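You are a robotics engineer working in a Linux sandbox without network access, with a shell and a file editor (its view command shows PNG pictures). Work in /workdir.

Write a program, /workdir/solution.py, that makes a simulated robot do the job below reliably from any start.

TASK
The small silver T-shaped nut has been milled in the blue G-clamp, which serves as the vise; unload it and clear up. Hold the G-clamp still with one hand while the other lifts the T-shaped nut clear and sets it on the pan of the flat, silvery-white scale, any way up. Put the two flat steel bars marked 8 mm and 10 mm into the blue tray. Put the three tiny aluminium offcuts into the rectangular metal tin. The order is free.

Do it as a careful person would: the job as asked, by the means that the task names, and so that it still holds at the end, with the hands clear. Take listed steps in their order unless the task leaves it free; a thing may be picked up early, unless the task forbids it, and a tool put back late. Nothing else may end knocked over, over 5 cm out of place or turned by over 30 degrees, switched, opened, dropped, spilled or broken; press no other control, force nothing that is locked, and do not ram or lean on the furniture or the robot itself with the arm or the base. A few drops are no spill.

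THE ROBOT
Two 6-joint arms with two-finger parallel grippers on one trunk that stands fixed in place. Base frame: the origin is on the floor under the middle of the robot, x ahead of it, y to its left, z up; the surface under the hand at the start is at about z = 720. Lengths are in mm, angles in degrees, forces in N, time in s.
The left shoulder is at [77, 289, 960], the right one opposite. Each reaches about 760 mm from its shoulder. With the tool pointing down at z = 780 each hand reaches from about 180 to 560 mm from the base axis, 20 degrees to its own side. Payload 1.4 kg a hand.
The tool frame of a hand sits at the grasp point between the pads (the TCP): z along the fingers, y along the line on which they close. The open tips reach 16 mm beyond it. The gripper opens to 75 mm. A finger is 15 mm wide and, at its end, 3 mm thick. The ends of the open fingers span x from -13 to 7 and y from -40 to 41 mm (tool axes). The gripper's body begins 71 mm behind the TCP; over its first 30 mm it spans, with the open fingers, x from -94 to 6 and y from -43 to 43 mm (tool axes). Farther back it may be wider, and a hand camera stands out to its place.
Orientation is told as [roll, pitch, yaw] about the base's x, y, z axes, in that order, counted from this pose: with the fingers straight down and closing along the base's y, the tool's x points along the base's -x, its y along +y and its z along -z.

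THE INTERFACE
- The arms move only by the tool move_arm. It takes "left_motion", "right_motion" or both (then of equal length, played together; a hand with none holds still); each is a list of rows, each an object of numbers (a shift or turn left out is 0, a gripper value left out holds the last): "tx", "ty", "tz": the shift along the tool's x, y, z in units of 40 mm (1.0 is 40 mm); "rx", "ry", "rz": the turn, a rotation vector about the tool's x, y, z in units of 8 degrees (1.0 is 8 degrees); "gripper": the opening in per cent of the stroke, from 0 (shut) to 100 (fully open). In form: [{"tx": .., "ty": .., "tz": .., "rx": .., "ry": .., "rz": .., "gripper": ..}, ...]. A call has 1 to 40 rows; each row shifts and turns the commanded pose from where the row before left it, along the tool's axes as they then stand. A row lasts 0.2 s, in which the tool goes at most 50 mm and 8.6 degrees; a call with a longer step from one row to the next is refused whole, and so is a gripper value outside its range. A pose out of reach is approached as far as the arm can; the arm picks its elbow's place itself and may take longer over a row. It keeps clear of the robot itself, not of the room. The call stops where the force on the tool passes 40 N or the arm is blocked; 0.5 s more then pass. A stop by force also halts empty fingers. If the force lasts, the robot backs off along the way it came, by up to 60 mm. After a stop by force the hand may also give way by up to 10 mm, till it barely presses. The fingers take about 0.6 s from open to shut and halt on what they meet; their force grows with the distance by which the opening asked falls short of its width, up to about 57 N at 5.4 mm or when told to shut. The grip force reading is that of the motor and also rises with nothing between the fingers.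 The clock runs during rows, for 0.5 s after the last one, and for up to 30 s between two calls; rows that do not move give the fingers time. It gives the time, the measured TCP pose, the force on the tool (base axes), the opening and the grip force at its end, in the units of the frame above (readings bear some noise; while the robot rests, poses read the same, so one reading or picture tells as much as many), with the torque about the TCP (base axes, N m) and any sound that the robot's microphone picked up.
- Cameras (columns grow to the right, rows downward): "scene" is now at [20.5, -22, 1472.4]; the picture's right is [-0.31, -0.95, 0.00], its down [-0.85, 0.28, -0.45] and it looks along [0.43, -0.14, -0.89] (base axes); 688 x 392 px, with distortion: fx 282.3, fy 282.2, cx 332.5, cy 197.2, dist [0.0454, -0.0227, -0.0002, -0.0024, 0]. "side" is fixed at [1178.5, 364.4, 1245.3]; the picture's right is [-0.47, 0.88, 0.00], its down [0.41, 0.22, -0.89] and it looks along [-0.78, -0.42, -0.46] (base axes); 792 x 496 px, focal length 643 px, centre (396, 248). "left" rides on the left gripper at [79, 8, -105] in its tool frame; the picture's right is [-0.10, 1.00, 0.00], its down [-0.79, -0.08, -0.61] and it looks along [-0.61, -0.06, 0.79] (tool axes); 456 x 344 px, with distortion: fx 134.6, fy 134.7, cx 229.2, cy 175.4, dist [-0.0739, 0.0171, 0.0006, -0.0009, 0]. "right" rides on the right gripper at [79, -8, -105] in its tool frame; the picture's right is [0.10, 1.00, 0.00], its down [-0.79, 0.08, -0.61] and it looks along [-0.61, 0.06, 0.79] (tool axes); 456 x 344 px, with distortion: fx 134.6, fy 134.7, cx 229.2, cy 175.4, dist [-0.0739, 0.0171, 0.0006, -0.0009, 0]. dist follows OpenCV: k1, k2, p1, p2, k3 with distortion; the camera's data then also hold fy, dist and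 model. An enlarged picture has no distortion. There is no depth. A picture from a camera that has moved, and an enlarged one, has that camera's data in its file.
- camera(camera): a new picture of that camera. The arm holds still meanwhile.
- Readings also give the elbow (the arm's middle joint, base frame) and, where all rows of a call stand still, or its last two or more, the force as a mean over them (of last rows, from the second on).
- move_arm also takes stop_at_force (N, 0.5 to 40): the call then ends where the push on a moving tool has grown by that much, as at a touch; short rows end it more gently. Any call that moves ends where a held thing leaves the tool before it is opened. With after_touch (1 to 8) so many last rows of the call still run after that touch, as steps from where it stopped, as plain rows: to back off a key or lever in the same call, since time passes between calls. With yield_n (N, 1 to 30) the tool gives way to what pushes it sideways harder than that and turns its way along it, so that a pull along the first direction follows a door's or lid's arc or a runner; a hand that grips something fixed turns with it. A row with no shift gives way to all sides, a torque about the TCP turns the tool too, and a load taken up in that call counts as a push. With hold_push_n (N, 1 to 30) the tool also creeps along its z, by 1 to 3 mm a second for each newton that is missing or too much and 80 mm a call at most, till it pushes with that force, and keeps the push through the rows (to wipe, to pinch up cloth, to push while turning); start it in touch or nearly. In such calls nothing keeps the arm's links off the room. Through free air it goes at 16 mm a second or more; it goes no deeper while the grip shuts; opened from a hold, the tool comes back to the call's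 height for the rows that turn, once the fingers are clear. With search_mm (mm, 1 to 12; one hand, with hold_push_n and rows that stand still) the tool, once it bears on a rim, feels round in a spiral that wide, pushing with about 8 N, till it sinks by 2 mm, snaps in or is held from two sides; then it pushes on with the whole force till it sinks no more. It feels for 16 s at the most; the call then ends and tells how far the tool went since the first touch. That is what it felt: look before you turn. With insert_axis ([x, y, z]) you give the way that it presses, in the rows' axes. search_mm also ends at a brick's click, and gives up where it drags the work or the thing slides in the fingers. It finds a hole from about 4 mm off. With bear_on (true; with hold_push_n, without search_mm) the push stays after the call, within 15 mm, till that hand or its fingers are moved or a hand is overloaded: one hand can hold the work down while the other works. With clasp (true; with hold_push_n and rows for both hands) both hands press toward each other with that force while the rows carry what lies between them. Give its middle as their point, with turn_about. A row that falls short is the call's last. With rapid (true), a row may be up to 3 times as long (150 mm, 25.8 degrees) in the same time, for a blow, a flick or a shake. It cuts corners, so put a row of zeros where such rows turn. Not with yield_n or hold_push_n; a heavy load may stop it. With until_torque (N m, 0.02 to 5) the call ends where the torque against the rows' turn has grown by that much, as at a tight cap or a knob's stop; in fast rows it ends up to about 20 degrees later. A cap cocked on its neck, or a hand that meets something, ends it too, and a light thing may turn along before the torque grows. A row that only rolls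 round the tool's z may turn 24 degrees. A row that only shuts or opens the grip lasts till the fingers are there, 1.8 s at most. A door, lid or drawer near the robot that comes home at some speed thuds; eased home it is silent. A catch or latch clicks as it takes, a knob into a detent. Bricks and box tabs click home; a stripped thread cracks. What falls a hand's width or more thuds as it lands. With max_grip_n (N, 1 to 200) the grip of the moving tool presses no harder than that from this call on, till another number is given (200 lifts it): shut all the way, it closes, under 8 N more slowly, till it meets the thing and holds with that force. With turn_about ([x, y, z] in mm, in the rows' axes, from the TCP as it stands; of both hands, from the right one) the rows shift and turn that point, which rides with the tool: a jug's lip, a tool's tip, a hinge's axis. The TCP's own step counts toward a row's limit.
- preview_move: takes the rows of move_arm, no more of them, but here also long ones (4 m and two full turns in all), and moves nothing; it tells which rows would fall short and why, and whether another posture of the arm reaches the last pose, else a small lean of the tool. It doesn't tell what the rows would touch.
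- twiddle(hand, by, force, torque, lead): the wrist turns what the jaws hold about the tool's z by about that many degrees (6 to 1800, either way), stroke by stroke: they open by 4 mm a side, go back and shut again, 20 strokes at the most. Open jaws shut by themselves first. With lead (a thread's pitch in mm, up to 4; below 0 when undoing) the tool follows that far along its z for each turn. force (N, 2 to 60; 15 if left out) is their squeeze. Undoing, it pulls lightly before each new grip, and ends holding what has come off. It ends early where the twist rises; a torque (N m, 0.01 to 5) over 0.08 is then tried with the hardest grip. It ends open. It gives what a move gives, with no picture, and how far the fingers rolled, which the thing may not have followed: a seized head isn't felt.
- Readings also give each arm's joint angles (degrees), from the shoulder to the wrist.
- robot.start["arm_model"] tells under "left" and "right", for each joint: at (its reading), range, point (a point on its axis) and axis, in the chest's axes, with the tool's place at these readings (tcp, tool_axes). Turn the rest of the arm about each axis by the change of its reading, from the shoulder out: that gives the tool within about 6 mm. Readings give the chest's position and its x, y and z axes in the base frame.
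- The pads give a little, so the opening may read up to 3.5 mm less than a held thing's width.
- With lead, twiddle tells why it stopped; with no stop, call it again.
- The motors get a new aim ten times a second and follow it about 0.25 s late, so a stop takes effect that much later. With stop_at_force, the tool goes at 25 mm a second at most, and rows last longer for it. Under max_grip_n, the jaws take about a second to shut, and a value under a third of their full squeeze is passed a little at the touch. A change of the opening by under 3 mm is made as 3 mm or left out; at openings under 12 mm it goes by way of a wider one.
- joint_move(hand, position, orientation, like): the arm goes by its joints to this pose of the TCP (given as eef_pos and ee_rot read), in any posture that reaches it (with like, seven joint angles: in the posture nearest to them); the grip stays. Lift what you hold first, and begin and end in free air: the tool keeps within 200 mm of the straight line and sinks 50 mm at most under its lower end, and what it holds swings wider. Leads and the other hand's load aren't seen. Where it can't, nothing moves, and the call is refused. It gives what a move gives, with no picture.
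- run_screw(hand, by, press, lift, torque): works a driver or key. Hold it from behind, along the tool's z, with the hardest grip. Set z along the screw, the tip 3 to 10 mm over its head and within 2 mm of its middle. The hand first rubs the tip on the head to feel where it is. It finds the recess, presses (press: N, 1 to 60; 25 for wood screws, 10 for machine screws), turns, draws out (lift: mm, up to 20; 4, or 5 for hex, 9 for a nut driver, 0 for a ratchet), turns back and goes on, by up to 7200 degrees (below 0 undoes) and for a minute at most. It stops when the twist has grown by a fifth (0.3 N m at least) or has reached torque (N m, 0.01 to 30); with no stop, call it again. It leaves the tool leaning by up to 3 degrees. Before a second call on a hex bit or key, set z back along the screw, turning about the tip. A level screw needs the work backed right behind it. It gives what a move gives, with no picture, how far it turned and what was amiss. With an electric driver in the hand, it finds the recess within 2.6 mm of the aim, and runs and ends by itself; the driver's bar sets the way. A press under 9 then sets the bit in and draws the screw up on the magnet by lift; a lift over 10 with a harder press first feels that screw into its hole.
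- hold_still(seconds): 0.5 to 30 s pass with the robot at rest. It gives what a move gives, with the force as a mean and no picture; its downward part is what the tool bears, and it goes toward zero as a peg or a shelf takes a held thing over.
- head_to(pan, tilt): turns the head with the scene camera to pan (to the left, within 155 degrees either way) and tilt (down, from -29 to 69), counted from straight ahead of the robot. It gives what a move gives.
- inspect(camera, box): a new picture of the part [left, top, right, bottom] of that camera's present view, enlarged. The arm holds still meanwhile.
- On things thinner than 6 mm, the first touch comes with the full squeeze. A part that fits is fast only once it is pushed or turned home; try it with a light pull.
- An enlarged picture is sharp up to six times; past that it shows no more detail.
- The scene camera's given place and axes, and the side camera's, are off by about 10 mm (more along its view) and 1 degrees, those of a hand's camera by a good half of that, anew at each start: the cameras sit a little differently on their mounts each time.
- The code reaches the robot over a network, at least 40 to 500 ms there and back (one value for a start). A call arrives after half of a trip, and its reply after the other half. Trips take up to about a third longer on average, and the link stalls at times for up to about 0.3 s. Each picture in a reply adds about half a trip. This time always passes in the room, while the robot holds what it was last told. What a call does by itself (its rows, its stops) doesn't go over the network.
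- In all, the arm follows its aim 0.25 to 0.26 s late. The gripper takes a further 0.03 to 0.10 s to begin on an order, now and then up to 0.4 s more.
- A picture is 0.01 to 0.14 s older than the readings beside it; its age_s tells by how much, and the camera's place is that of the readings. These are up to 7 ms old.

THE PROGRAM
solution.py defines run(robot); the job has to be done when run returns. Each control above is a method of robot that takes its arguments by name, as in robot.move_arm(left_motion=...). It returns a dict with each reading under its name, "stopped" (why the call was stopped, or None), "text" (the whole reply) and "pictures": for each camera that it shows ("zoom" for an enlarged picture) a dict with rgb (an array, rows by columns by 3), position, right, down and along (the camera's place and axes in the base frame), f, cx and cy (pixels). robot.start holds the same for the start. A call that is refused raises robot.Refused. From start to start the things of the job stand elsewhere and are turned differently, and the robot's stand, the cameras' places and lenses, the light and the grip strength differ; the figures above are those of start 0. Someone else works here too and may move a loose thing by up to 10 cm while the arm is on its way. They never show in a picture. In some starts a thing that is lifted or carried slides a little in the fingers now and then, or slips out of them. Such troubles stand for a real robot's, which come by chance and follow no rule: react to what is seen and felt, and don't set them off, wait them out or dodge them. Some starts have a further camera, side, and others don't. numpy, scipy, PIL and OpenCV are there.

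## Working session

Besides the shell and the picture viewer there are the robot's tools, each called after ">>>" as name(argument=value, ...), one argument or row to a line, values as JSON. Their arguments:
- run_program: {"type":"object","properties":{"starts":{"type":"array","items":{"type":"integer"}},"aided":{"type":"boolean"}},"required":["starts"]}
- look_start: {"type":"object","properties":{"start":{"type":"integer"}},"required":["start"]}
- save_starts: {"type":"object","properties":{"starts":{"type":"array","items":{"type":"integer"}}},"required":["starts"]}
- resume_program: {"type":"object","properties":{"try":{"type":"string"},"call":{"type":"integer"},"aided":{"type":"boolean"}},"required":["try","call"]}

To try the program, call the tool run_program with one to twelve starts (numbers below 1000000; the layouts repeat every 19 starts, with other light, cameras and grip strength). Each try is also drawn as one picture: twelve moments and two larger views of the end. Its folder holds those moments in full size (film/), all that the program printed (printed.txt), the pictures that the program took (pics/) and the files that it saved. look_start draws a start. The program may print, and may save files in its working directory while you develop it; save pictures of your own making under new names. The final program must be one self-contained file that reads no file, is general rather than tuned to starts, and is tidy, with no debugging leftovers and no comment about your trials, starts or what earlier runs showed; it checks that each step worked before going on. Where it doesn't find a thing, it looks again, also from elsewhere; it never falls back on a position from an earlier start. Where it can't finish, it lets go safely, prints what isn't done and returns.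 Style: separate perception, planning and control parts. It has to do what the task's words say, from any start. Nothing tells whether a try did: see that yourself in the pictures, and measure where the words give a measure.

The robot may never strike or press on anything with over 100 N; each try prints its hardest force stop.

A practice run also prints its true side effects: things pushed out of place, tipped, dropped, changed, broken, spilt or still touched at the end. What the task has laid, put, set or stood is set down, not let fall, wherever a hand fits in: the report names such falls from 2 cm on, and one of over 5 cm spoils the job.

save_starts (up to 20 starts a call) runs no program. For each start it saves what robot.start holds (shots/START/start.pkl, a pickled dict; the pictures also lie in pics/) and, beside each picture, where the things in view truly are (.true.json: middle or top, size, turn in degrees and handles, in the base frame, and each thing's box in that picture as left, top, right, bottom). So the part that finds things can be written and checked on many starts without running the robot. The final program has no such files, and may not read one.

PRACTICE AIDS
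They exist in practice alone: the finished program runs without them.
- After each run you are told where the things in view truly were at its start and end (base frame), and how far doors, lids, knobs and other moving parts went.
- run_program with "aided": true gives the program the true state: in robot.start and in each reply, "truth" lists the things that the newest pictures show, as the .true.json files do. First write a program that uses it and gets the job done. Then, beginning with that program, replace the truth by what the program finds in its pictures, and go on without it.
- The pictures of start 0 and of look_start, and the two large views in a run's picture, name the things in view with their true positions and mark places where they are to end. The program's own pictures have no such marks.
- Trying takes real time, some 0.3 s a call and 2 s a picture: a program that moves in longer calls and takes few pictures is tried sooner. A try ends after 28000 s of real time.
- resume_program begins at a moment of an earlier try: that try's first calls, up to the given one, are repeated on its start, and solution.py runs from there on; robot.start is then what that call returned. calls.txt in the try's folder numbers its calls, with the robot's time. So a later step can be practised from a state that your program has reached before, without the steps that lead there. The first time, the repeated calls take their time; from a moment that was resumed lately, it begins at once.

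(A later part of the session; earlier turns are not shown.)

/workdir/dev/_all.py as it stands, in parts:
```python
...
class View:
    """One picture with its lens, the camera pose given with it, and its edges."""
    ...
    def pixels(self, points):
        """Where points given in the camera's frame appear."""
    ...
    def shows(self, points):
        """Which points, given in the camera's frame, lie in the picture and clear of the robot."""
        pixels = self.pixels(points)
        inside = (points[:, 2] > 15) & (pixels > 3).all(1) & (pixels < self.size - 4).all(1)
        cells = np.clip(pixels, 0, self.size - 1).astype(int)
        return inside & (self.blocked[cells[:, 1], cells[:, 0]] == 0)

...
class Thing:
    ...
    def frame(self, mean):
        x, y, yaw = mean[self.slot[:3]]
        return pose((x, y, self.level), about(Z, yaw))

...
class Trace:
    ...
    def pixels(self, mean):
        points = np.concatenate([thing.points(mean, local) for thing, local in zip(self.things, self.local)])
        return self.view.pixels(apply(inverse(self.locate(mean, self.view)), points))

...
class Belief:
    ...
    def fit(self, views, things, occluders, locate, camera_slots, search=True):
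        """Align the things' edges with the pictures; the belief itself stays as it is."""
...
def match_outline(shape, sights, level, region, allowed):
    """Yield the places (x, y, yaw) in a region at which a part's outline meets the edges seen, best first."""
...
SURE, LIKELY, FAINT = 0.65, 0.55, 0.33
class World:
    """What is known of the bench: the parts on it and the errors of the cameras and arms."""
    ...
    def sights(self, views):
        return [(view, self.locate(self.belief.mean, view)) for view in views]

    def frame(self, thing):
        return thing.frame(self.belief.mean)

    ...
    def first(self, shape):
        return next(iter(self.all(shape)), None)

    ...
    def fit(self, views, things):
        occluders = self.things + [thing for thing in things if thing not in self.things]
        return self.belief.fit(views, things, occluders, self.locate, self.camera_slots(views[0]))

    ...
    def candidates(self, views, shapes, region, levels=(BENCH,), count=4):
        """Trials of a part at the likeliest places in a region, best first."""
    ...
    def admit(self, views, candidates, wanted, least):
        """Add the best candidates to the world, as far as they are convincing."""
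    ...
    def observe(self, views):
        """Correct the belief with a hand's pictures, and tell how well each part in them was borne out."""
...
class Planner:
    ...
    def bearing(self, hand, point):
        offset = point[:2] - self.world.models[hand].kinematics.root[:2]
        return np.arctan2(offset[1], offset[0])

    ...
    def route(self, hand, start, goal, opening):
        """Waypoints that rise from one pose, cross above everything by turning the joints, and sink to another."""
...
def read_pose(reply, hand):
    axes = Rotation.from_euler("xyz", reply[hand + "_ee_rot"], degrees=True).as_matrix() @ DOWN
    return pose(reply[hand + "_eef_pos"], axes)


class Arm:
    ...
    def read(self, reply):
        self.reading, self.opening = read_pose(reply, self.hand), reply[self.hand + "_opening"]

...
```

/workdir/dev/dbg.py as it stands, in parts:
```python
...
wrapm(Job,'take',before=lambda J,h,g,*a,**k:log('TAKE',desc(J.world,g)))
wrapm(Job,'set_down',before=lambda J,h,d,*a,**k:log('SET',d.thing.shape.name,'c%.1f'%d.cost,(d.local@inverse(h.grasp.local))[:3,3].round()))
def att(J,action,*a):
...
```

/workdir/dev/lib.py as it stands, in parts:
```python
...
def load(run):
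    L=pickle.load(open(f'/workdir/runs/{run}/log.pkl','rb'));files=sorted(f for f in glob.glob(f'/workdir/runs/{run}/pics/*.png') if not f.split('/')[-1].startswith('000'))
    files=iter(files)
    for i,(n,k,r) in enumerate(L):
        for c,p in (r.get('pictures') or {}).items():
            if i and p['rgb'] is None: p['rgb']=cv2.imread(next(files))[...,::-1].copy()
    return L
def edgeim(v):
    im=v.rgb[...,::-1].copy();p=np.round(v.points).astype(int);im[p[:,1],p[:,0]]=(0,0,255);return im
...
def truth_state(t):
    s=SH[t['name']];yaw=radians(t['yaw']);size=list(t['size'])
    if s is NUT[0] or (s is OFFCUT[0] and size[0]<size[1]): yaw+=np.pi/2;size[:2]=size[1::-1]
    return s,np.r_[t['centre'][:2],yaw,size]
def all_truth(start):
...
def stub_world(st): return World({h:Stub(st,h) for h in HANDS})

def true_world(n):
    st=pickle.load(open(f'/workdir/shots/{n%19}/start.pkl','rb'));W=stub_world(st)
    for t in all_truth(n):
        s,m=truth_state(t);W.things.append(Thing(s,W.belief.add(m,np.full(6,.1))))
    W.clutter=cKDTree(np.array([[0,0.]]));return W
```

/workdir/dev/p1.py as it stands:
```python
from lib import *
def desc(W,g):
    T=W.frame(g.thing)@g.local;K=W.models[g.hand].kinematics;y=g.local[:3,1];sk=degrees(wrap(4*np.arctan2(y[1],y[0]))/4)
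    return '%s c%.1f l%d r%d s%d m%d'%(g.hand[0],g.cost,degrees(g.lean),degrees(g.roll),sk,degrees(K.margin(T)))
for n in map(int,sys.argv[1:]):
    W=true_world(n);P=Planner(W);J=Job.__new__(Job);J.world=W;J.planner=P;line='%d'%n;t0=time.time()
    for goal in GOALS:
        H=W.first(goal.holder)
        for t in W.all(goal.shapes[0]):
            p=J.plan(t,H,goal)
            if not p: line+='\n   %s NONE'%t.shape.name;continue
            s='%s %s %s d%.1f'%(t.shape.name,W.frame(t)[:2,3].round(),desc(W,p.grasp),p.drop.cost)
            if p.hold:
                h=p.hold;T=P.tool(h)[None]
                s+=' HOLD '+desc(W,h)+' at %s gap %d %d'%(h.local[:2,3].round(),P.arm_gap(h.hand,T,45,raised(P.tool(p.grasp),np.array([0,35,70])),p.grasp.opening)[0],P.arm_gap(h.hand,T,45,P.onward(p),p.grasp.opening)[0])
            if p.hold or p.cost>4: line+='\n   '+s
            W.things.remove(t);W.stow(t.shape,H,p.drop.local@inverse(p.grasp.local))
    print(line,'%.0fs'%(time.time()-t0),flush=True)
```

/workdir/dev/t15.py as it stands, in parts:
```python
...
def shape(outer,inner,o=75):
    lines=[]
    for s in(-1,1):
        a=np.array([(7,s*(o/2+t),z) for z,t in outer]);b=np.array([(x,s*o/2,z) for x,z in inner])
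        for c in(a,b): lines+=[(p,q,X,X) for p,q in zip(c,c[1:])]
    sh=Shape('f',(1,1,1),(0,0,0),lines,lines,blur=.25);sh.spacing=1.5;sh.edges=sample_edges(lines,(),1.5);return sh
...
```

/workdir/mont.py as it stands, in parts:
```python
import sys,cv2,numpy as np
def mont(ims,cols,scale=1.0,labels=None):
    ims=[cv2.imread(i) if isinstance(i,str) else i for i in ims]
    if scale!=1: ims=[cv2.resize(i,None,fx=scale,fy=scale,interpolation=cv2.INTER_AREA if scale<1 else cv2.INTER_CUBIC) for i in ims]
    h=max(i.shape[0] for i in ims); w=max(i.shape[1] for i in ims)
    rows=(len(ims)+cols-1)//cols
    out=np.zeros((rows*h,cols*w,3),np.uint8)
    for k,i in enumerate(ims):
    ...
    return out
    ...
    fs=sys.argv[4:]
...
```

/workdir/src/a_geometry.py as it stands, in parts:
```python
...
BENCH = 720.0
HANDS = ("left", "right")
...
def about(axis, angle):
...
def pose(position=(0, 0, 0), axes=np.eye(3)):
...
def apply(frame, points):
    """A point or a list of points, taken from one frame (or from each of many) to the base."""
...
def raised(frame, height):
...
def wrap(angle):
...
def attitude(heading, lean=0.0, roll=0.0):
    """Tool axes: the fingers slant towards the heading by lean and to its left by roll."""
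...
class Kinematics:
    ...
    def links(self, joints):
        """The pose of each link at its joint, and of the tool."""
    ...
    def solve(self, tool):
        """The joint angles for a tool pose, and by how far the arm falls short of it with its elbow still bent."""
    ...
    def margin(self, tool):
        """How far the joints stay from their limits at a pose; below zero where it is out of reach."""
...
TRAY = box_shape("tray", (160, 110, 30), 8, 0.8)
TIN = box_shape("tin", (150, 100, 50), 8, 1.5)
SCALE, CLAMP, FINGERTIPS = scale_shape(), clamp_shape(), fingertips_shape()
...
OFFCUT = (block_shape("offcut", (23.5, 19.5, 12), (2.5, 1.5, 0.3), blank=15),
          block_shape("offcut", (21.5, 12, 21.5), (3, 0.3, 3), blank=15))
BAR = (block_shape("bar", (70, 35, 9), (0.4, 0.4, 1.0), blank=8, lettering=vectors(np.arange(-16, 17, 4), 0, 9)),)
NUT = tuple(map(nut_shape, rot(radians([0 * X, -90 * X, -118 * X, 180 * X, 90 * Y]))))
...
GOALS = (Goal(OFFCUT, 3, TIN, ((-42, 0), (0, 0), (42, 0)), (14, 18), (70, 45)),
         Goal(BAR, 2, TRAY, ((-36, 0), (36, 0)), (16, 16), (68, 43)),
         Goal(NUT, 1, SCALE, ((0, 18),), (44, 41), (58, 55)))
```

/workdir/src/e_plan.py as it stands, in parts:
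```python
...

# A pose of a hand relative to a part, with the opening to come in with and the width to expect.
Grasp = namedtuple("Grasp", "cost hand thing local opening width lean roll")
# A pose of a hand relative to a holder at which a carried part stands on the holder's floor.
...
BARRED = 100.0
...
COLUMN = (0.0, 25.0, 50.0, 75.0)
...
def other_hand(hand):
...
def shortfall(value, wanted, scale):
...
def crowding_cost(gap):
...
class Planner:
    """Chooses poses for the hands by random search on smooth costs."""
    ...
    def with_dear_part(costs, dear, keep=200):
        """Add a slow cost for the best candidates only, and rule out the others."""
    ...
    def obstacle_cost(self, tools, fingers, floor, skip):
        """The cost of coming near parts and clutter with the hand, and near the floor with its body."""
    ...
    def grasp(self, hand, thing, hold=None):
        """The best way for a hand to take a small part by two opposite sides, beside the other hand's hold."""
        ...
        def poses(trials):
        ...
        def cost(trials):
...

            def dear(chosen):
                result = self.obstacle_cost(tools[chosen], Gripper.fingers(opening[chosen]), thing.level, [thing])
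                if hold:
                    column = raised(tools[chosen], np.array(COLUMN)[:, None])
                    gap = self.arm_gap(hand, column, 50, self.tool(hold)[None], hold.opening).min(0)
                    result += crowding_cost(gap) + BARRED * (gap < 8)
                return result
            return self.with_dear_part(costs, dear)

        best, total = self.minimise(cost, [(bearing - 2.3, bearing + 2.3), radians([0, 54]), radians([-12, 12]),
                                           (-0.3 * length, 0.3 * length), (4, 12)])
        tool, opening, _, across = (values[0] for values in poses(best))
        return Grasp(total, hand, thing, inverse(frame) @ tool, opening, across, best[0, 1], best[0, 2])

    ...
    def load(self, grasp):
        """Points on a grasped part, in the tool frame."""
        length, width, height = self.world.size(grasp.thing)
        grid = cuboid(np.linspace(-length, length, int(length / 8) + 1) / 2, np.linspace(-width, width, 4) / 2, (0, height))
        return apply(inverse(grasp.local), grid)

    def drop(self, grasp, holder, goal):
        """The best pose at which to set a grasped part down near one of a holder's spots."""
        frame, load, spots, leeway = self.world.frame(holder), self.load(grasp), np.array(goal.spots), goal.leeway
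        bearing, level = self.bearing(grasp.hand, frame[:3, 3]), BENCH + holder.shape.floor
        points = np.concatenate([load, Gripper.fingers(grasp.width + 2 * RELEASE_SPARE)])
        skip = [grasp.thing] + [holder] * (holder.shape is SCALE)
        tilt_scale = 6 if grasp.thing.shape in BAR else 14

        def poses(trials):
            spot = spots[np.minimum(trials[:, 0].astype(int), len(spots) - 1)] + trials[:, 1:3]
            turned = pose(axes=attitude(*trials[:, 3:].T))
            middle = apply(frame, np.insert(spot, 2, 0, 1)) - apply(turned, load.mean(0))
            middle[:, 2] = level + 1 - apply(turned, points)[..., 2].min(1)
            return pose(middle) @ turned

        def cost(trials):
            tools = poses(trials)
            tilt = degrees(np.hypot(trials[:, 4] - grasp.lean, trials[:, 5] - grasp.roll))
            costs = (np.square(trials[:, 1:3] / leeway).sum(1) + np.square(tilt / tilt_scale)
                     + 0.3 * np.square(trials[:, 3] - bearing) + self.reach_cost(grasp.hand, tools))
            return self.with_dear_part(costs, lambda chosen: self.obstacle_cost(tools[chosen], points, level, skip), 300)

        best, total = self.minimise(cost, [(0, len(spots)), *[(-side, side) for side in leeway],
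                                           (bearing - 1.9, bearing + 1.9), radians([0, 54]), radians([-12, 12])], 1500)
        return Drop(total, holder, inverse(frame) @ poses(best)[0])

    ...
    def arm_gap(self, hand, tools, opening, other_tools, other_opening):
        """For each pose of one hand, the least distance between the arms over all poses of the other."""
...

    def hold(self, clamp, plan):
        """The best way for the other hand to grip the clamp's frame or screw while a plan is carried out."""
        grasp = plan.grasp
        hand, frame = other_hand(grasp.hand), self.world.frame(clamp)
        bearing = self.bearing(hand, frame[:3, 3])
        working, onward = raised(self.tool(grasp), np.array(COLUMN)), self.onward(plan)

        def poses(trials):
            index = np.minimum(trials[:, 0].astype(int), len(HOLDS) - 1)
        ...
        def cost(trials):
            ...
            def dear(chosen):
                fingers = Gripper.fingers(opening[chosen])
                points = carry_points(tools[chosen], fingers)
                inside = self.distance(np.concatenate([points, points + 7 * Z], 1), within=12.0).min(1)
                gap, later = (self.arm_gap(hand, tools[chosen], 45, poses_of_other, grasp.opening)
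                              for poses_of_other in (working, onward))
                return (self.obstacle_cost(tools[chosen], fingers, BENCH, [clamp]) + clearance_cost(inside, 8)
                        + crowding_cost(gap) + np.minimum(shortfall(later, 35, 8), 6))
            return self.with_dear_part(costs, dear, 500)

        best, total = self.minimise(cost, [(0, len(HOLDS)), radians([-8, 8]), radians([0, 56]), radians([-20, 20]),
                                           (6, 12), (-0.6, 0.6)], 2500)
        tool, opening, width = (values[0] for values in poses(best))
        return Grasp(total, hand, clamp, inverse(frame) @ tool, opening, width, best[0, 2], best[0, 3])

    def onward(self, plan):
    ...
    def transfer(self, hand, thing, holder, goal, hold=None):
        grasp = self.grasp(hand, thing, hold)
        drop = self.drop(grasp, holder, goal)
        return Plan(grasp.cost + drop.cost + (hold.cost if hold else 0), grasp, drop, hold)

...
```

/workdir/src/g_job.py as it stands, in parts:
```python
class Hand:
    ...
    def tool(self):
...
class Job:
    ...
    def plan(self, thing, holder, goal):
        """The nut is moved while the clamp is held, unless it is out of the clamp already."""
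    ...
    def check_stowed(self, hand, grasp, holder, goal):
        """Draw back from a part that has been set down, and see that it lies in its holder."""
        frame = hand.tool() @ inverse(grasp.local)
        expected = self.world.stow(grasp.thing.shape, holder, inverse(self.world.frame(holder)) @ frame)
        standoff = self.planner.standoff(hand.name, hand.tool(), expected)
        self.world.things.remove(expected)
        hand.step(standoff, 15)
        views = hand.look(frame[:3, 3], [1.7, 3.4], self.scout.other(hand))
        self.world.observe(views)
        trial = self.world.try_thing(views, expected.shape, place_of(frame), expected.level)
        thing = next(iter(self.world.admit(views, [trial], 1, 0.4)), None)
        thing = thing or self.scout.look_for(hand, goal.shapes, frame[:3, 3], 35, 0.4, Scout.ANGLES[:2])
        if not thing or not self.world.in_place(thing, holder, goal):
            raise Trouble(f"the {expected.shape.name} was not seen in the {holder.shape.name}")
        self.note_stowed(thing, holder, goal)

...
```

```bash
cd /workdir; cat > dev/p2.py <<'E'
from lib import *
# yaw / tilt of each part round the pinch and the release
for run in sys.argv[1:]:
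    L=pickle.load(open(f'runs/{run}/log.pkl','rb'));held=None;name=None
    for i,(n,k,r) in enumerate(L):
        if n!='move_arm': continue
        h=[x for x in HANDS if x+'_motion' in k][0];rows=k[h+'_motion'];T=read_pose(r,h)
        ts=[t for t in r.get('truth') or [] if t['name'] in('t-slot nut','steel parallel','aluminium offcut')]
        if not ts: continue
        t=min(ts,key=lambda t:np.linalg.norm(T[:3,3]-t['centre']))
        s='%d/%d'%(t['yaw'],t['tilt'])
        if len(rows)==1 and rows[0].get('gripper')==0 and np.linalg.norm(T[:3,3]-t['centre'])<35:
            held=h;out=[t['name'][-6:],prev,'| pinch',s,'hy %d'%degrees(np.arctan2(T[1,1],T[0,1]))]
        elif held==h and len(rows)==1: print(run,i,' '.join(out),'| open',s,'hy %d'%degrees(np.arctan2(T[1,1],T[0,1])));held=None
        elif held==h: out.append(s)
        prev=s
E
python3 dev/p2.py 017_start12 017_start28 017_start13
```

```text
017_start12 63 offcut -80/0 | pinch -80/0 hy 15 -80/0 65/1 65/1 65/1 65/1 65/1 | open 65/0 hy 159
017_start12 83 offcut -54/0 | pinch -55/0 hy 128 -55/1 -54/1 -54/1 -54/1 -54/1 -54/1 | open -54/0 hy 129
017_start12 103 offcut -65/0 | pinch -65/0 hy 29 -65/0 13/5 13/5 13/5 13/6 14/4 | open 14/0 hy 108
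017_start12 123 rallel -132/0 | pinch -141/0 hy 129 -141/2 144/3 144/3 144/3 144/1 144/1 | open 144/0 hy 53
017_start12 143 rallel -67/0 | pinch -67/0 hy 28 -67/1 -131/10 -130/10 -130/9 -130/11 -130/10 | open -130/0 hy -34
017_start12 181 ot nut -45/0 | pinch -66/0 hy 115 -67/1 -102/24 -103/23 -103/24 -105/25 -106/25 -105/25 | open -103/0 hy 75
017_start28 61 offcut -151/0 | pinch -152/0 hy 118 -152/1 -174/1 -175/0 -175/0 -175/0 -175/0 | open -175/0 hy 95
017_start28 81 offcut -164/0 | pinch -164/0 hy 17 -164/1 -15/3 -15/3 -14/4 -14/3 -14/3 | open -14/0 hy 166
017_start28 101 offcut -55/0 | pinch -57/1 hy 34 -57/1 75/6 76/6 76/6 76/6 76/6 | open 76/0 hy 167
017_start28 123 rallel -89/0 | pinch -102/0 hy 167 -102/2 -176/2 -176/2 -177/4 -176/5 -176/3 | open -176/0 hy 93
017_start28 144 rallel -179/0 | pinch -179/0 hy 88 -179/2 -80/3 -80/3 -80/3 -80/3 -80/3 -80/3 | open -80/0 hy -171
017_start28 178 ot nut -90/0 | pinch -87/1 hy 95 -87/1 -97/2 -97/3 -97/3 -97/3 -97/3 | open -96/0 hy 84
017_start13 66 offcut 159/0 | pinch 155/0 hy 157 154/1 101/9 101/9 101/9 101/9 101/9 | open 98/0 hy 104
017_start13 90 offcut 9/0 | pinch 19/0 hy -70 19/1 176/2 176/2 176/2 176/2 176/2 | open 176/0 hy 87
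017_start13 110 offcut -17/0 | pinch -17/0 hy 74 -17/0 11/2 11/2 11/2 11/1 11/2 | open 11/0 hy 103
017_start13 132 rallel 94/0 | pinch 94/0 hy 8 94/1 178/1 178/1 178/2 178/1 178/1 | open 178/0 hy 93
017_start13 154 rallel 93/0 | pinch 89/1 hy -177 88/2 -87/4 -87/4 -88/4 -88/4 -87/4 -87/3 -87/3 | open -87/0 hy 6
017_start13 188 ot nut -90/0 | pinch -89/0 hy 97 -88/1 -126/5 -126/5 -126/5 -126/5 -127/5 | open -127/0 hy 59
```

```bash
cd /workdir; cat > dev/ed.py <<'E'
def sub(f,a,b):
    f='/workdir/src/'+f if '/' not in f else f
    s=open(f).read();assert s.count(a)==1,(f,a,s.count(a));open(f,'w').write(s.replace(a,b))
E
python3 - <<'E'
import sys;sys.path.insert(0,'dev')
from ed import sub
sub('e_plan.py','''# A pose of a hand relative to a part, with the opening to come in with and the width to expect.
Grasp = namedtuple("Grasp", "cost hand thing local opening width lean roll")''','''# A pose of a hand relative to a part, before and after the fingers have turned the part into line
# with them, with the opening to come in with and the width to expect.
Grasp = namedtuple("Grasp", "cost hand thing local held opening width lean roll")''')
sub('e_plan.py','''        tool, opening, _, across = (values[0] for values in poses(best))
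        return Grasp(total, hand, thing, inverse(frame) @ tool, opening, across, best[0, 1], best[0, 2])''','''        tool, opening, skew, across = (values[0] for values in poses(best))
        local = inverse(frame) @ tool
        held = pose(axes=about(Z, -skew)) @ local
        held[:3, 3] -= held[:3, 1] * (held[:3, 1] @ (held[:3, 3] - height / 3 * Z))
        return Grasp(total, hand, thing, local, held, opening, across, best[0, 1], best[0, 2])''')
sub('e_plan.py','return apply(inverse(grasp.local), grid)','return apply(inverse(grasp.held), grid)')
sub('e_plan.py','''        return Grasp(total, hand, clamp, inverse(frame) @ tool, opening, width, best[0, 2], best[0, 3])''','''        local = inverse(frame) @ tool
        return Grasp(total, hand, clamp, local, local, opening, width, best[0, 2], best[0, 3])''')
sub('g_job.py','frame = hand.tool() @ inverse(grasp.local)','frame = hand.tool() @ inverse(grasp.held)')
sub('/workdir/dev/dbg.py','inverse(h.grasp.local)','inverse(h.grasp.held)')
sub('/workdir/dev/p1.py','inverse(p.grasp.local)','inverse(p.grasp.held)')
E
cat > dev/p3.py <<'E'
from lib import *
W=true_world(12);P=Planner(W);goal=GOALS[2];t=W.first(NUT[0]);H=W.first(SCALE);C=W.first(CLAMP)
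def desc(W,g):
    T=W.frame(g.thing)@g.local;K=W.models[g.hand].kinematics;y=g.local[:3,1];sk=degrees(wrap(4*np.arctan2(y[1],y[0]))/4)
    return '%s c%.1f l%d r%d s%d m%d'%(g.hand[0],g.cost,degrees(g.lean),degrees(g.roll),sk,degrees(K.margin(T)))
for h in HANDS:
    p=P.transfer(h,t,H,goal);print(desc(W,p.grasp),p.drop.cost,P.tool(p.drop)[:3,3])
p=P.plan(t,H,goal,C);print(desc(W,p.grasp),desc(W,p.hold))
print(p.grasp.local,p.grasp.held,sep='\n')
R=P.onward(p);T=P.tool(p.hold)[None]
print(R[:,:3,3],P.arm_gap('left',R,40,T,33))
for h,x in(('left',R[-1]),('right',T[0])):
    K=W.models[h].kinematics;print(h,degrees(K.solve(x)[0]),[l[:3,3].round() for l in K.links(K.solve(x)[0])[2:]])
E
python3 dev/p3.py
```

```text
l c0.3 l27 r1 s-2 m44 5.104359732016974 [671.06  -6.06 760.86]
r c271.6 l53 r-12 s27 m-33 0.7889142441093872 [689.51 -34.19 762.44]
l c9.0 l27 r-4 s-24 m55 r c16.8 l42 r20 s1 m15
[[-0.83  0.41  0.39 -5.05]
 [ 0.33  0.91 -0.25  2.43]
 [-0.45 -0.07 -0.89 20.47]
 [ 0.    0.    0.    1.  ]]
[[-0.89  0.    0.45 -5.6 ]
 [-0.03  1.   -0.07  1.08]
 [-0.45 -0.07 -0.89 20.4 ]
 [ 0.    0.    0.    1.  ]]
[[567.72 277.15 811.47]
 [589.26 250.66 811.95]
 [608.51 222.4  812.31]
 [625.28 192.58 812.54]
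 [639.46 161.41 812.64]
 [650.9  129.12 812.61]
 [659.52  95.95 812.45]
 [665.23  62.14 812.15]
 [667.98  27.95 811.7 ]
 [667.72  -6.36 811.12]
 [667.72  -6.36 761.26]] [ 42.25  23.27   2.71 -14.58 -20.97 -31.51 -21.5   -6.06  -0.69   3.19 -26.28]
left [-25.48  78.4   40.73   9.87  -3.44  -7.03] [array([ 311.,  180., 1013.]), array([531.,  76., 946.]), array([583.,  51., 899.]), array([583.,  51., 899.]), array([668.,  -6., 761.])]
right [43.   76.52 45.12 14.25 16.7  11.6 ] [array([ 262., -111., 1021.]), array([438.,  53., 944.]), array([476.,  88., 891.]), array([476.,  88., 891.]), array([494., 182., 748.])]
```

```bash
cd /workdir; python3 - <<'E'
import sys;sys.path.insert(0,'dev')
from ed import sub
sub('e_plan.py','''    def drop(self, grasp, holder, goal):
        """The best pose at which to set a grasped part down near one of a holder's spots."""''','''    def drop(self, grasp, holder, goal, hold=None):
        """The best pose at which to set a grasped part down near one of a holder's spots, beside a hold."""''')
sub('e_plan.py','''            return self.with_dear_part(costs, lambda chosen: self.obstacle_cost(tools[chosen], points, level, skip), 300)
''','''
            def dear(chosen):
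                crowding = crowding_cost(self.gap_to_hold(tools[chosen], hold)) if hold else 0
                return self.obstacle_cost(tools[chosen], points, level, skip) + np.minimum(crowding, BARRED / 2)
            return self.with_dear_part(costs, dear, 300)
''')
sub('e_plan.py','''                    column = raised(tools[chosen], np.array(COLUMN)[:, None])
                    gap = self.arm_gap(hand, column, 50, self.tool(hold)[None], hold.opening).min(0)
''','''                    gap = self.gap_to_hold(tools[chosen], hold)
''')
sub('e_plan.py','''    def hold(self, clamp, plan):''','''    def gap_to_hold(self, tools, hold):
        """How near the working arm comes to the holding one on its way down to each pose."""
        column = raised(tools, np.array(COLUMN)[:, None])
        return self.arm_gap(other_hand(hold.hand), column, 50, self.tool(hold)[None], hold.opening).min(0)

    def hold(self, clamp, plan):''')
sub('e_plan.py','drop = self.drop(grasp, holder, goal)','drop = self.drop(grasp, holder, goal, hold)')
sub('e_plan.py','np.minimum(shortfall(later, 35, 8), 6))','np.minimum(shortfall(later, 35, 8), 20))')
E
python3 dev/p3.py | tail -14
```

```text
[[567.66 277.13 811.1 ]
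 [587.02 253.51 810.93]
 [604.54 228.32 810.62]
 [620.1  201.73 810.16]
 [633.57 173.87 809.55]
 [644.85 144.92 809.06]
 [653.83 115.05 809.61]
 [660.42  84.44 810.23]
 [664.56  53.29 810.92]
 [666.19  21.79 811.68]
 [665.25  -9.85 812.48]
 [665.25  -9.85 762.6 ]] [ 43.7   26.31   8.65  -7.26 -20.87 -20.27 -23.74 -17.98 -15.78   0.97  19.35  -9.12]
left [-27.86  79.85  36.3   14.76  -0.94  14.98] [array([ 307.,  170., 1006.]), array([525.,  54., 952.]), array([575.,  28., 904.]), array([575.,  28., 904.]), array([665., -10., 763.])]
right [43.12 74.23 51.19  8.03 16.39 10.95] [array([ 260., -112., 1032.]), array([431.,  48., 938.]), array([470.,  85., 888.]), array([470.,  85., 888.]), array([494., 182., 748.])]
```

```bash
cd /workdir; cat > dev/p4.py <<'E'
from lib import *
W=true_world(12);P=Planner(W);goal=GOALS[2];t=W.first(NUT[0]);H=W.first(SCALE);C=W.first(CLAMP)
p=P.plan(t,H,goal,C);g=p.grasp;h=p.hold
rng=np.random.default_rng(0);N=40000
fr=W.frame(H);xy=rng.uniform([-55,-35],[55,70],(N,2));b=P.bearing('left',fr[:3,3])
a=rng.uniform([b-1.2,0.3,-0.4],[b+1.2,1.1,0.4],(N,3));T=pose(apply(fr,np.c_[xy,np.full(N,41.)]),attitude(*a.T))
m=degrees(W.models['left'].kinematics.margin(T));ok=m>3;T=T[ok];a=a[ok];xy=xy[ok];m=m[ok]
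gap=P.gap_to_hold(T,h)
for i in np.argsort(-gap)[:12]:
    R=P.route('left',P.tool(g),T[i],g.opening)
    print(xy[i].round(),degrees(a[i]-[b,0,0]).round(),m[i].round(),gap[i].round(),P.arm_gap('left',R,40,P.tool(h)[None],33).round())
E
python3 dev/p4.py
```

```text
[-40.  67.] [-37.  47.  21.] 10.0 -14.0 [ 38.  29.  18.   5.  -8. -16. -18. -16. -14. -16.  -8.   9.  16. -14.]
[-36.  69.] [-14.  51.   7.] 9.0 -14.0 [ 38.  20.   1. -16. -23. -23. -25. -16.   3.  12. -14.]
[-41.  69.] [ 19.  48. -16.] 10.0 -17.0 [ 38.  14.  -6. -18. -32. -26.  -4.   5.  10.  13. -17.]
[-40.  68.] [ 19.  47. -13.] 4.0 -18.0 [ 38.  18.  -2. -12. -23. -29. -23.  -8.   9.  14.  19.  11. -18.]
[-49.  58.] [-21.  51.   8.] 5.0 -19.0 [ 38.  22.   4. -13. -22. -19. -18. -24.  -8.  10.   7. -19.]
[-44.  65.] [ 13.  50. -19.] 14.0 -20.0 [ 38.  12.  -9. -24. -30. -16.  -1.   1.   6. -20.]
[-36.  64.] [  6.  53. -11.] 14.0 -20.0 [ 38.  13. -10. -21. -29. -18.  -3.  -3.   4. -20.]
[-50.  66.] [-36.  52.  18.] 18.0 -21.0 [ 38.  29.  16.   3. -12. -17. -11. -14. -14. -15.  -2.   3. -21.]
[-45.  66.] [-31.  45.  20.] 5.0 -21.0 [ 38.  26.  13.  -2. -16. -24. -21. -23. -28. -15.   5.  11. -21.]
[-51.  69.] [-19.  51.  -2.] 6.0 -21.0 [ 38.  22.   5. -11. -22. -19. -23. -23. -14.   5.   9. -21.]
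[-35.  66.] [-10.  52.  -1.] 5.0 -21.0 [ 38.  20.   2. -16. -25. -19. -18. -22. -10.   5.   9. -21.]
[-23.  61.] [-5. 54.  5.] 6.0 -21.0 [ 38.  20.  -0. -18. -22. -23. -25. -20.  -3.   1.   5. -21.]
```

```bash
cd /workdir; python3 - <<'E'
import sys;sys.path.insert(0,'dev')
from ed import sub
sub('e_plan.py','''    def drop(self, grasp, holder, goal, hold=None):
        """The best pose at which to set a grasped part down near one of a holder's spots, beside a hold."""''','''    def drop(self, grasp, holder, goal):
        """The best pose at which to set a grasped part down near one of a holder's spots."""''')
sub('e_plan.py','''
            def dear(chosen):
                crowding = crowding_cost(self.gap_to_hold(tools[chosen], hold)) if hold else 0
                return self.obstacle_cost(tools[chosen], points, level, skip) + np.minimum(crowding, BARRED / 2)
            return self.with_dear_part(costs, dear, 300)
''','''            return self.with_dear_part(costs, lambda chosen: self.obstacle_cost(tools[chosen], points, level, skip), 300)
''')
sub('e_plan.py','''                    gap = self.gap_to_hold(tools[chosen], hold)
''','''                    column = raised(tools[chosen], np.array(COLUMN)[:, None])
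                    gap = self.arm_gap(hand, column, 50, self.tool(hold)[None], hold.opening).min(0)
''')
sub('e_plan.py','''    def gap_to_hold(self, tools, hold):
        """How near the working arm comes to the holding one on its way down to each pose."""
        column = raised(tools, np.array(COLUMN)[:, None])
        return self.arm_gap(other_hand(hold.hand), column, 50, self.tool(hold)[None], hold.opening).min(0)

''','')
sub('e_plan.py','drop = self.drop(grasp, holder, goal, hold)','drop = self.drop(grasp, holder, goal)')
sub('e_plan.py','np.minimum(shortfall(later, 35, 8), 20))','np.minimum(shortfall(later, 35, 8), 6))')
E
cat dev/t24.py; python3 dev/t24.py 017_start28 017_start15 017_start11 016_start9 016_start101 2>&1 | cut -c1-400
```

```text
from lib import *
for run in sys.argv[1:]:
    L=pickle.load(open(f'runs/{run}/log.pkl','rb'));last={};out=[]
    for i,(n,k,r) in enumerate(L):
        for t in r.get('truth') or []:
            if t['name'] in('g clamp','t-slot nut'):
                v=(t['centre'],t['yaw'])
                if last.get(t['name'])!=v: out.append('%d %s %s %s'%(i,t['name'][0],[int(x) for x in v[0]],v[1]));last[t['name']]=v
    print(run,' | '.join(out))
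017_start28 0 g [550, 30, 733] 0.0 | 0 t [602, 17, 729] -90.0 | 159 g [550, 27, 733] -3.0 | 170 t [602, 19, 729] -87.0 | 171 t [599, 17, 788] -87.0 | 172 t [507, -298, 815] -97.0 | 174 t [504, -298, 788] -97.0 | 175 t [505, -299, 763] -97.0 | 176 t [509, -300, 755] -97.0 | 177 t [510, -301, 749] -97.0 | 178 t [510, -301, 747] -96.0
017_start15 0 g [500, 26, 733] 0.0 | 0 t [552, 13, 729] -90.0 | 159 g [500, 25, 733] 0.0 | 161 g [500, 25, 733] -1.0 | 164 t [551, 16, 730] -83.0 | 165 t [544, 11, 729] -83.0 | 201 g [502, 25, 734] 1.0 | 202 g [502, 25, 733] 1.0 | 210 t [543, 11, 731] -76.0 | 211 t [542, 9, 795] -76.0 | 212 g [503, 25, 733] 1.0 | 212 t [457, -306, 820] -96.0 | 214 t [453, -308, 790] -96.0 | 215 t [452, -308, 765] 
017_start11 0 g [500, -53, 733] 0.0 | 0 t [552, -66, 729] -90.0 | 169 g [501, -53, 733] 0.0 | 170 t [552, -64, 729] -86.0 | 171 t [549, -65, 791] -86.0 | 172 t [456, -384, 815] -104.0 | 174 t [454, -384, 789] -104.0 | 175 t [454, -383, 764] -104.0 | 176 t [456, -385, 753] -104.0 | 177 t [456, -384, 747] -104.0 | 182 g [501, -54, 733] 0.0
016_start9 0 g [550, 30, 733] 0.0 | 0 t [602, 17, 729] -90.0 | 161 g [552, 32, 733] 4.0 | 162 g [552, 32, 733] 5.0 | 171 t [605, 18, 729] -79.0 | 172 t [602, 17, 793] -78.0 | 173 g [552, 31, 733] 5.0 | 173 t [508, -297, 821] -95.0 | 175 t [507, -301, 793] -95.0 | 176 t [508, -301, 767] -95.0 | 177 g [553, 31, 733] 5.0 | 177 t [508, -302, 755] -95.0 | 178 t [512, -301, 751] -95.0 | 179 t [512, -301
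016_start101 0 g [550, -240, 733] 0.0 | 0 t [602, -253, 729] -90.0 | 171 g [547, -241, 734] -6.0 | 182 t [602, -253, 729] -89.0 | 183 t [600, -251, 793] -89.0 | 184 t [504, -570, 809] -126.0 | 186 t [507, -571, 786] -126.0 | 187 t [506, -571, 760] -126.0 | 188 t [510, -574, 752] -126.0 | 189 t [509, -573, 747] -126.0 | 196 g [547, -241, 733] -6.0
```

```bash
cd /workdir; cat runs/018_start2004/pics/155_zoom.json; cat > dev/p5.py <<'E'
from lib import *
import json
def pic(run,name):
    d=json.load(open(f'runs/{run}/pics/{name}.json'));d['rgb']=cv2.imread(f'runs/{run}/pics/{name}.png')[...,::-1].copy();return d
run='018_start2004'
W=true_world(9);W.things=[t for t in W.things if t.shape.radius>50]
for names in (('130_zoom','131_zoom'),('142_zoom',),('152_zoom','153_zoom'),('155_zoom','156_zoom')):
    vs=[View(pic(run,n),'right') for n in names];f=W.observe(vs);print({t.shape.name:round(s,2) for t,s in f.support.items()})
c=W.candidates(vs,BAR,np.array([433,-115])+np.array([[-35],[35]]),[BENCH,BENCH+4,BENCH+18])
for t in c: print(round(t.likeness,2),t.place,t.fit.mean[t.thing.slot] if t.fit else None)
E
python3 dev/p5.py
```

```text
{"position": [372.6, -137.4, 938.6], "right": [-0.5042, 0.8636, 0.0065], "down": [0.6956, 0.4017, 0.5956], "along": [0.5117, 0.3048, -0.8033], "f": 199.4, "cx": 236.7, "cy": 273.5, "age_s": 0.105}{'clamp': np.float64(0.64), 'scale': np.float64(1.0), 'tray': np.float64(0.88), 'tin': np.float64(0.11)}
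{'clamp': np.float64(0.62), 'scale': np.float64(0.69), 'tray': np.float64(0.85)}
{'clamp': np.float64(0.57), 'scale': np.float64(0.73), 'tray': np.float64(0.93)}
{'clamp': np.float64(0.24), 'scale': np.float64(0.89), 'tray': np.float64(0.96)}
0.9 [ 432.44 -115.56    0.  ] [ 432.22 -114.48    0.01   70.1    34.97    7.96]
0.13 [399.57 -81.13   0.19] [400.19 -81.21   0.16  69.99  35.01   9.09]
-0.08 [ 408.96 -117.13    0.13] [ 409.67 -114.85    0.02   70.     34.83    8.87]
-1.64 [ 398.   -135.91    1.79] [ 399.62 -136.67    1.79   70.01   34.91    8.96]
```

```bash
cd /workdir; cat > dev/p6.py <<'E'
from lib import *
run=sys.argv[1];pt=np.array([float(x) for x in sys.argv[2:4]]+[726]);L=load(run);W=stub_world(L[0][2]);vs=[]
for n,k,r in L[1:]:
    if n=='inspect' and k.get('camera')=='scene': vs.append(View(r['pictures']['zoom'],'scene'))
    elif vs: break
ims=[]
for v in vs:
    p=apply(inverse(v.given),pt[None])
    if v.shows(p)[0]:
        u=v.pixels(p)[0].astype(int);print(u,v.size)
        for im in (v.rgb[...,::-1],edgeim(v)):
            im=np.pad(im,((80,80),(80,80),(0,0)));ims.append(cv2.resize(im[u[1]:u[1]+160,u[0]:u[0]+160],None,fx=2.5,fy=2.5))
cv2.imwrite('v/a.png',np.hstack(ims))
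for c in W.candidates(vs,[OFFCUT[0]],pt[:2]+np.array([[-50],[50]]),count=4): print(round(c.likeness,2),c.place)
E
python3 dev/p6.py 017_start17 268 1; python3 mont.py v/b.png 1 0.5 runs/017_start17/ad_113.jpg runs/017_start17/ad_100.jpg
```

```text
[321 133] [688 389]
0.73 [254.    -6.     0.21]
0.73 [262.    -4.     0.31]
-0.24 [233.    48.     1.68]
-0.28 [233.   -49.     1.47]
```

View /workdir/v/a.png

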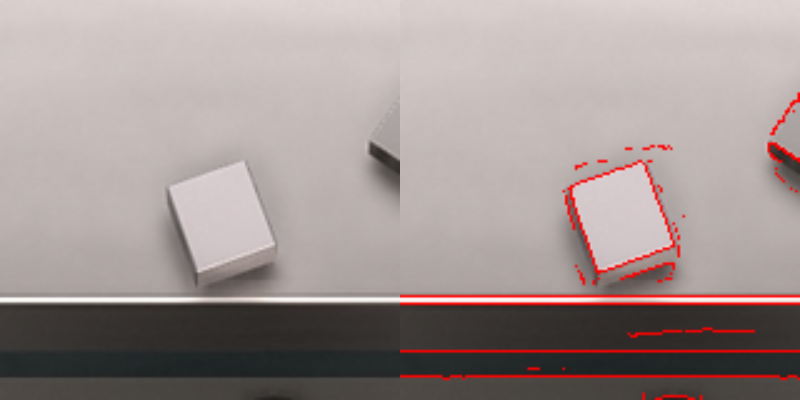

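View /workdir/v/b.png

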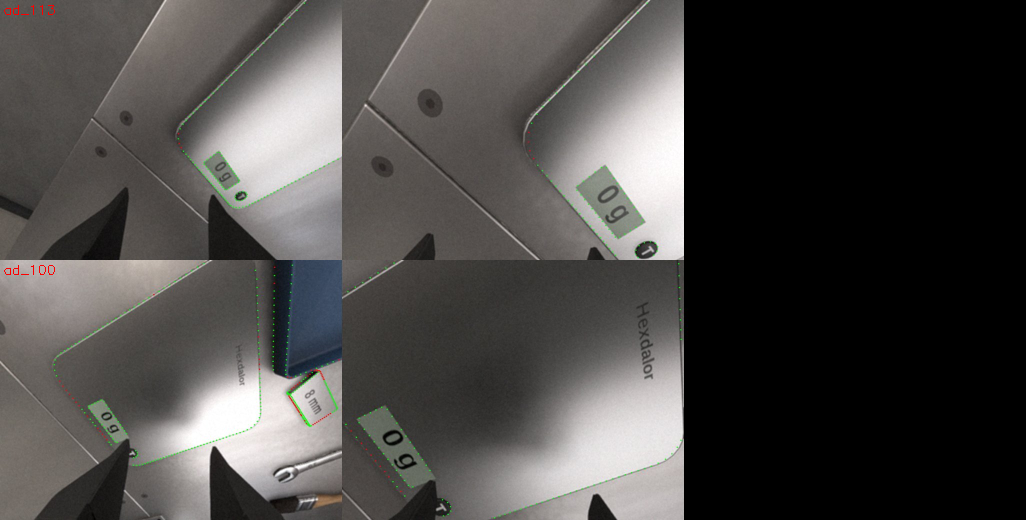

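```bash
cd /workdir; cat > dev/p7.py <<'E'
from lib import *
# rank of the true parts in the outline matching, first survey of each run
def survey_views(L):
    vs=[]
    for n,k,r in L[1:]:
        if n=='inspect' and k.get('camera')=='scene': vs.append(View(r['pictures']['zoom'],'scene'))
        elif vs: break
    return vs
if __name__=='__main__':
  for d in sys.argv[1:]:
    d=d.split('/')[-1];L=load(d);W=stub_world(L[0][2]);n0=int(d.split('start')[1]);TT=[truth_state(t) for t in all_truth(n0)];vs=survey_views(L);line=d[4:]
    for sh,want in((SCALE,1),(TRAY,1),(CLAMP,1),(TIN,1),(NUT[0],1),(BAR[0],2),(OFFCUT[0],3)):
        ts=[m[:2] for s,m in TT if s is sh]
        ps=list(itertools.islice(match_outline(sh,W.sights(vs),BENCH,World.REGION,partial(W.free_spots,sh,BENCH)),30))
        ranks=[next((i for i,p in enumerate(ps) if np.linalg.norm(p[:2]-t)<(45 if sh.radius>50 else 28)),99) for t in ts]
        C=W.candidates(vs,[sh],World.REGION,count=3+2*want);f=W.admit(vs,C,want,SURE)
        line+=' %s%s%s'%(sh.name[:2],'' if len(f)==want else '!!',sorted(ranks))
        if len(f)<want: print([p[:2].round().tolist() for p in ps[:14]])
    print(line,flush=True)
E
ls -d runs/01[4-7]_* runs/00*start2[0-9] | tr '\n' ' '; (python3 dev/p7.py runs/017_* > dev/o1.txt 2>&1 & python3 dev/p7.py runs/016_start{9,10,12,13,14,16,17,18} > dev/o2.txt 2>&1; wait); cat dev/o1.txt dev/o2.txt
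```

```text
runs/008_start20 runs/008_start21 runs/008_start22 runs/008_start23 runs/008_start24 runs/008_start25 runs/008_start26 runs/008_start27 runs/008_start28 runs/008_start29 runs/014_start0 runs/015_start1 runs/015_start2 runs/015_start3 runs/015_start4 runs/015_start5 runs/015_start6 runs/015_start7 runs/015_start8 runs/016_start10 runs/016_start1003 runs/016_start101 runs/016_start11 runs/016_start12 runs/016_start13 runs/016_start14 runs/016_start15 runs/016_start16 runs/016_start17 runs/016_start18 runs/016_start9 runs/017_start11 runs/017_start12 runs/017_start13 runs/017_start15 runs/017_start17 runs/017_start28 [[597.0, 124.0], [356.0, 213.0], [545.0, 40.0], [744.0, -666.0], [692.0, -242.0], [187.0, 543.0], [151.0, 543.0], [818.0, 203.0], [830.0, 196.0], [153.0, 521.0], [749.0, 572.0], [803.0, 215.0], [156.0, -501.0], [191.0, -525.0]]
start11 sc[0] tr[0] cl[0] ti[0] nu[0] ba[0, 1] of!![0, 1, 2]
start12 sc[0] tr[0] cl[0] ti[0] nu[0] ba[0, 1] of[0, 1, 2]
start13 sc[0] tr[0] cl[0] ti[0] nu[0] ba[0, 1] of[0, 1, 2]
start15 sc[0] tr[0] cl[0] ti[0] nu[0] ba[0, 1] of[0, 1, 2]
start17 sc[0] tr[0] cl[0] ti[0] nu[0] ba[0, 1] of[0, 1, 2]
start28 sc[0] tr[0] cl[0] ti[0] nu[0] ba[0, 1] of[0, 1, 2]
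start9 sc[0] tr[0] cl[0] ti[0] nu[0] ba[0, 99] of[0, 1, 2]
start10 sc[0] tr[0] cl[0] ti[0] nu[0] ba[0, 1] of[0, 1, 2]
start12 sc[0] tr[0] cl[0] ti[0] nu[0] ba[0, 1] of[0, 1, 2]
start13 sc[0] tr[0] cl[0] ti[0] nu[0] ba[0, 1] of[0, 1, 2]
start14 sc[0] tr[0] cl[0] ti[0] nu[0] ba[0, 1] of[0, 1, 2]
start16 sc[0] tr[0] cl[0] ti[0] nu[0] ba[0, 1] of[0, 1, 2]
start17 sc[0] tr[0] cl[0] ti[0] nu[0] ba[0, 1] of[0, 1, 2]
start18 sc[0] tr[0] cl[0] ti[0] nu[0] ba[0, 1] of[0, 1, 2]
```

```bash
cd /workdir; sed -n '/^\[86 /,/^\[125 /p' runs/017_start17/dbg.txt | grep -v observe | cut -c1-150; python3 mont.py v/b.png 2 0.5 runs/017_start17/ad_089.jpg runs/017_start17/ad_092.jpg runs/017_start17/ad_124.jpg runs/017_start11/ad_087.jpg
```

```text
[86 127s] admit left offcut want 1 cands 0.83@4 -> [403. 251.]@4(9.5 -1.9 -0°)
[87 132s]  travel left to [287.5 -29.4 838.7] err [-2.5  1.   0.6] open 41.0
[89 132s] admit left offcut want 1 cands 0.35#1 0.25 0.11#1 0.06#1 -> 
[90 139s]  travel left to [656.9 264.3 831.4] err [ 1.1  3.1 -0.5] open 41.0
[92 139s] admit left offcut want 1 cands 0.43 0.42#1 0.37#1 0.35 -> 
[92 139s]  park left
[93 147s]  travel left to [ 78.7 545.1 998.2] err [-1.2 -4.2  4.4] open 41.0
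[95 154s]  travel right to [ 597.2 -577.1  819.3] err [-0.6  2.   1.2] open 75.0
[97 154s] admit right offcut want 1 cands 0.38 0.31#1 0.31 0.24#1 -> 
[98 159s]  travel right to [ 431.7 -494.7  839.4] err [-2.   2.7 -1.3] open 75.0
[100 159s] admit right offcut want 1 cands 0.44@18 0.40@18 0.26#1@18 0.11#1@18 -> 
[101 164s]  travel right to [ 391.6 -298.5  833.2] err [-0.7  0.9 -1.3] open 75.0
[103 164s] admit right offcut want 1 cands 0.30#1 0.21 0.09#1@4 0.09#1@4 -> 
[103 164s]  park right
[104 172s]  travel right to [  57.9 -558.2  996.2] err [-0.7  3.   0.7] open 75.0
[106 178s]  travel left to [430.5 198.4 840.4] err [-0.2 -0.3 -1.9] open 41.0
[108 178s] admit left offcut want 1 cands 0.18 0.03#1@4 -0.01@4 -0.01@4 -> 
[108 178s]  park left
[109 188s]  travel left to [ 79.9 546.6 998.4] err [ 1.  -1.8  2.4] open 41.0
[111 192s]  travel right to [ 344.3 -611.9  835.3] err [ 1.7 -1.1  0.3] open 75.0
[113 192s] admit right offcut want 1 cands 0.56#1@18 0.35@18 0.34#1@18 0.25#1@18 -> 
[114 199s]  travel right to [ 353.3 -369.1  839.4] err [ 1.4  2.1 -0.9] open 75.0
[116 199s] admit right offcut want 1 cands 0.25@4 0.16#1@18 0.13@18 0.13@18 -> 
[117 206s]  travel right to [ 353.2 -105.1  839.9] err [ 0.2 -1.4 -1.9] open 75.0
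[119 206s] admit right offcut want 1 cands 0.45 0.45 0.41#1 0.34#1@4 -> 
[119 206s]  park right
[120 214s]  travel right to [  58.5 -558.1  996.1] err [0.4 2.  0.4] open 75.0
[122 222s]  travel left to [351.   90.9 842.5] err [ 1.9  0.1 -2.7] open 41.0
[124 222s] admit left offcut want 1 cands 0.73 0.73 0.62#1 0.46#1 -> [274.  -0.](6.1 -1.4 -0°)
[124 222s] TAKE offcut left c2.4 l14 r1 s-16 m55 o50 w22
[125 231s]  travel left to [273.6   2.5 810.9] err [1.6 1.1 0.6] open 51.0
```

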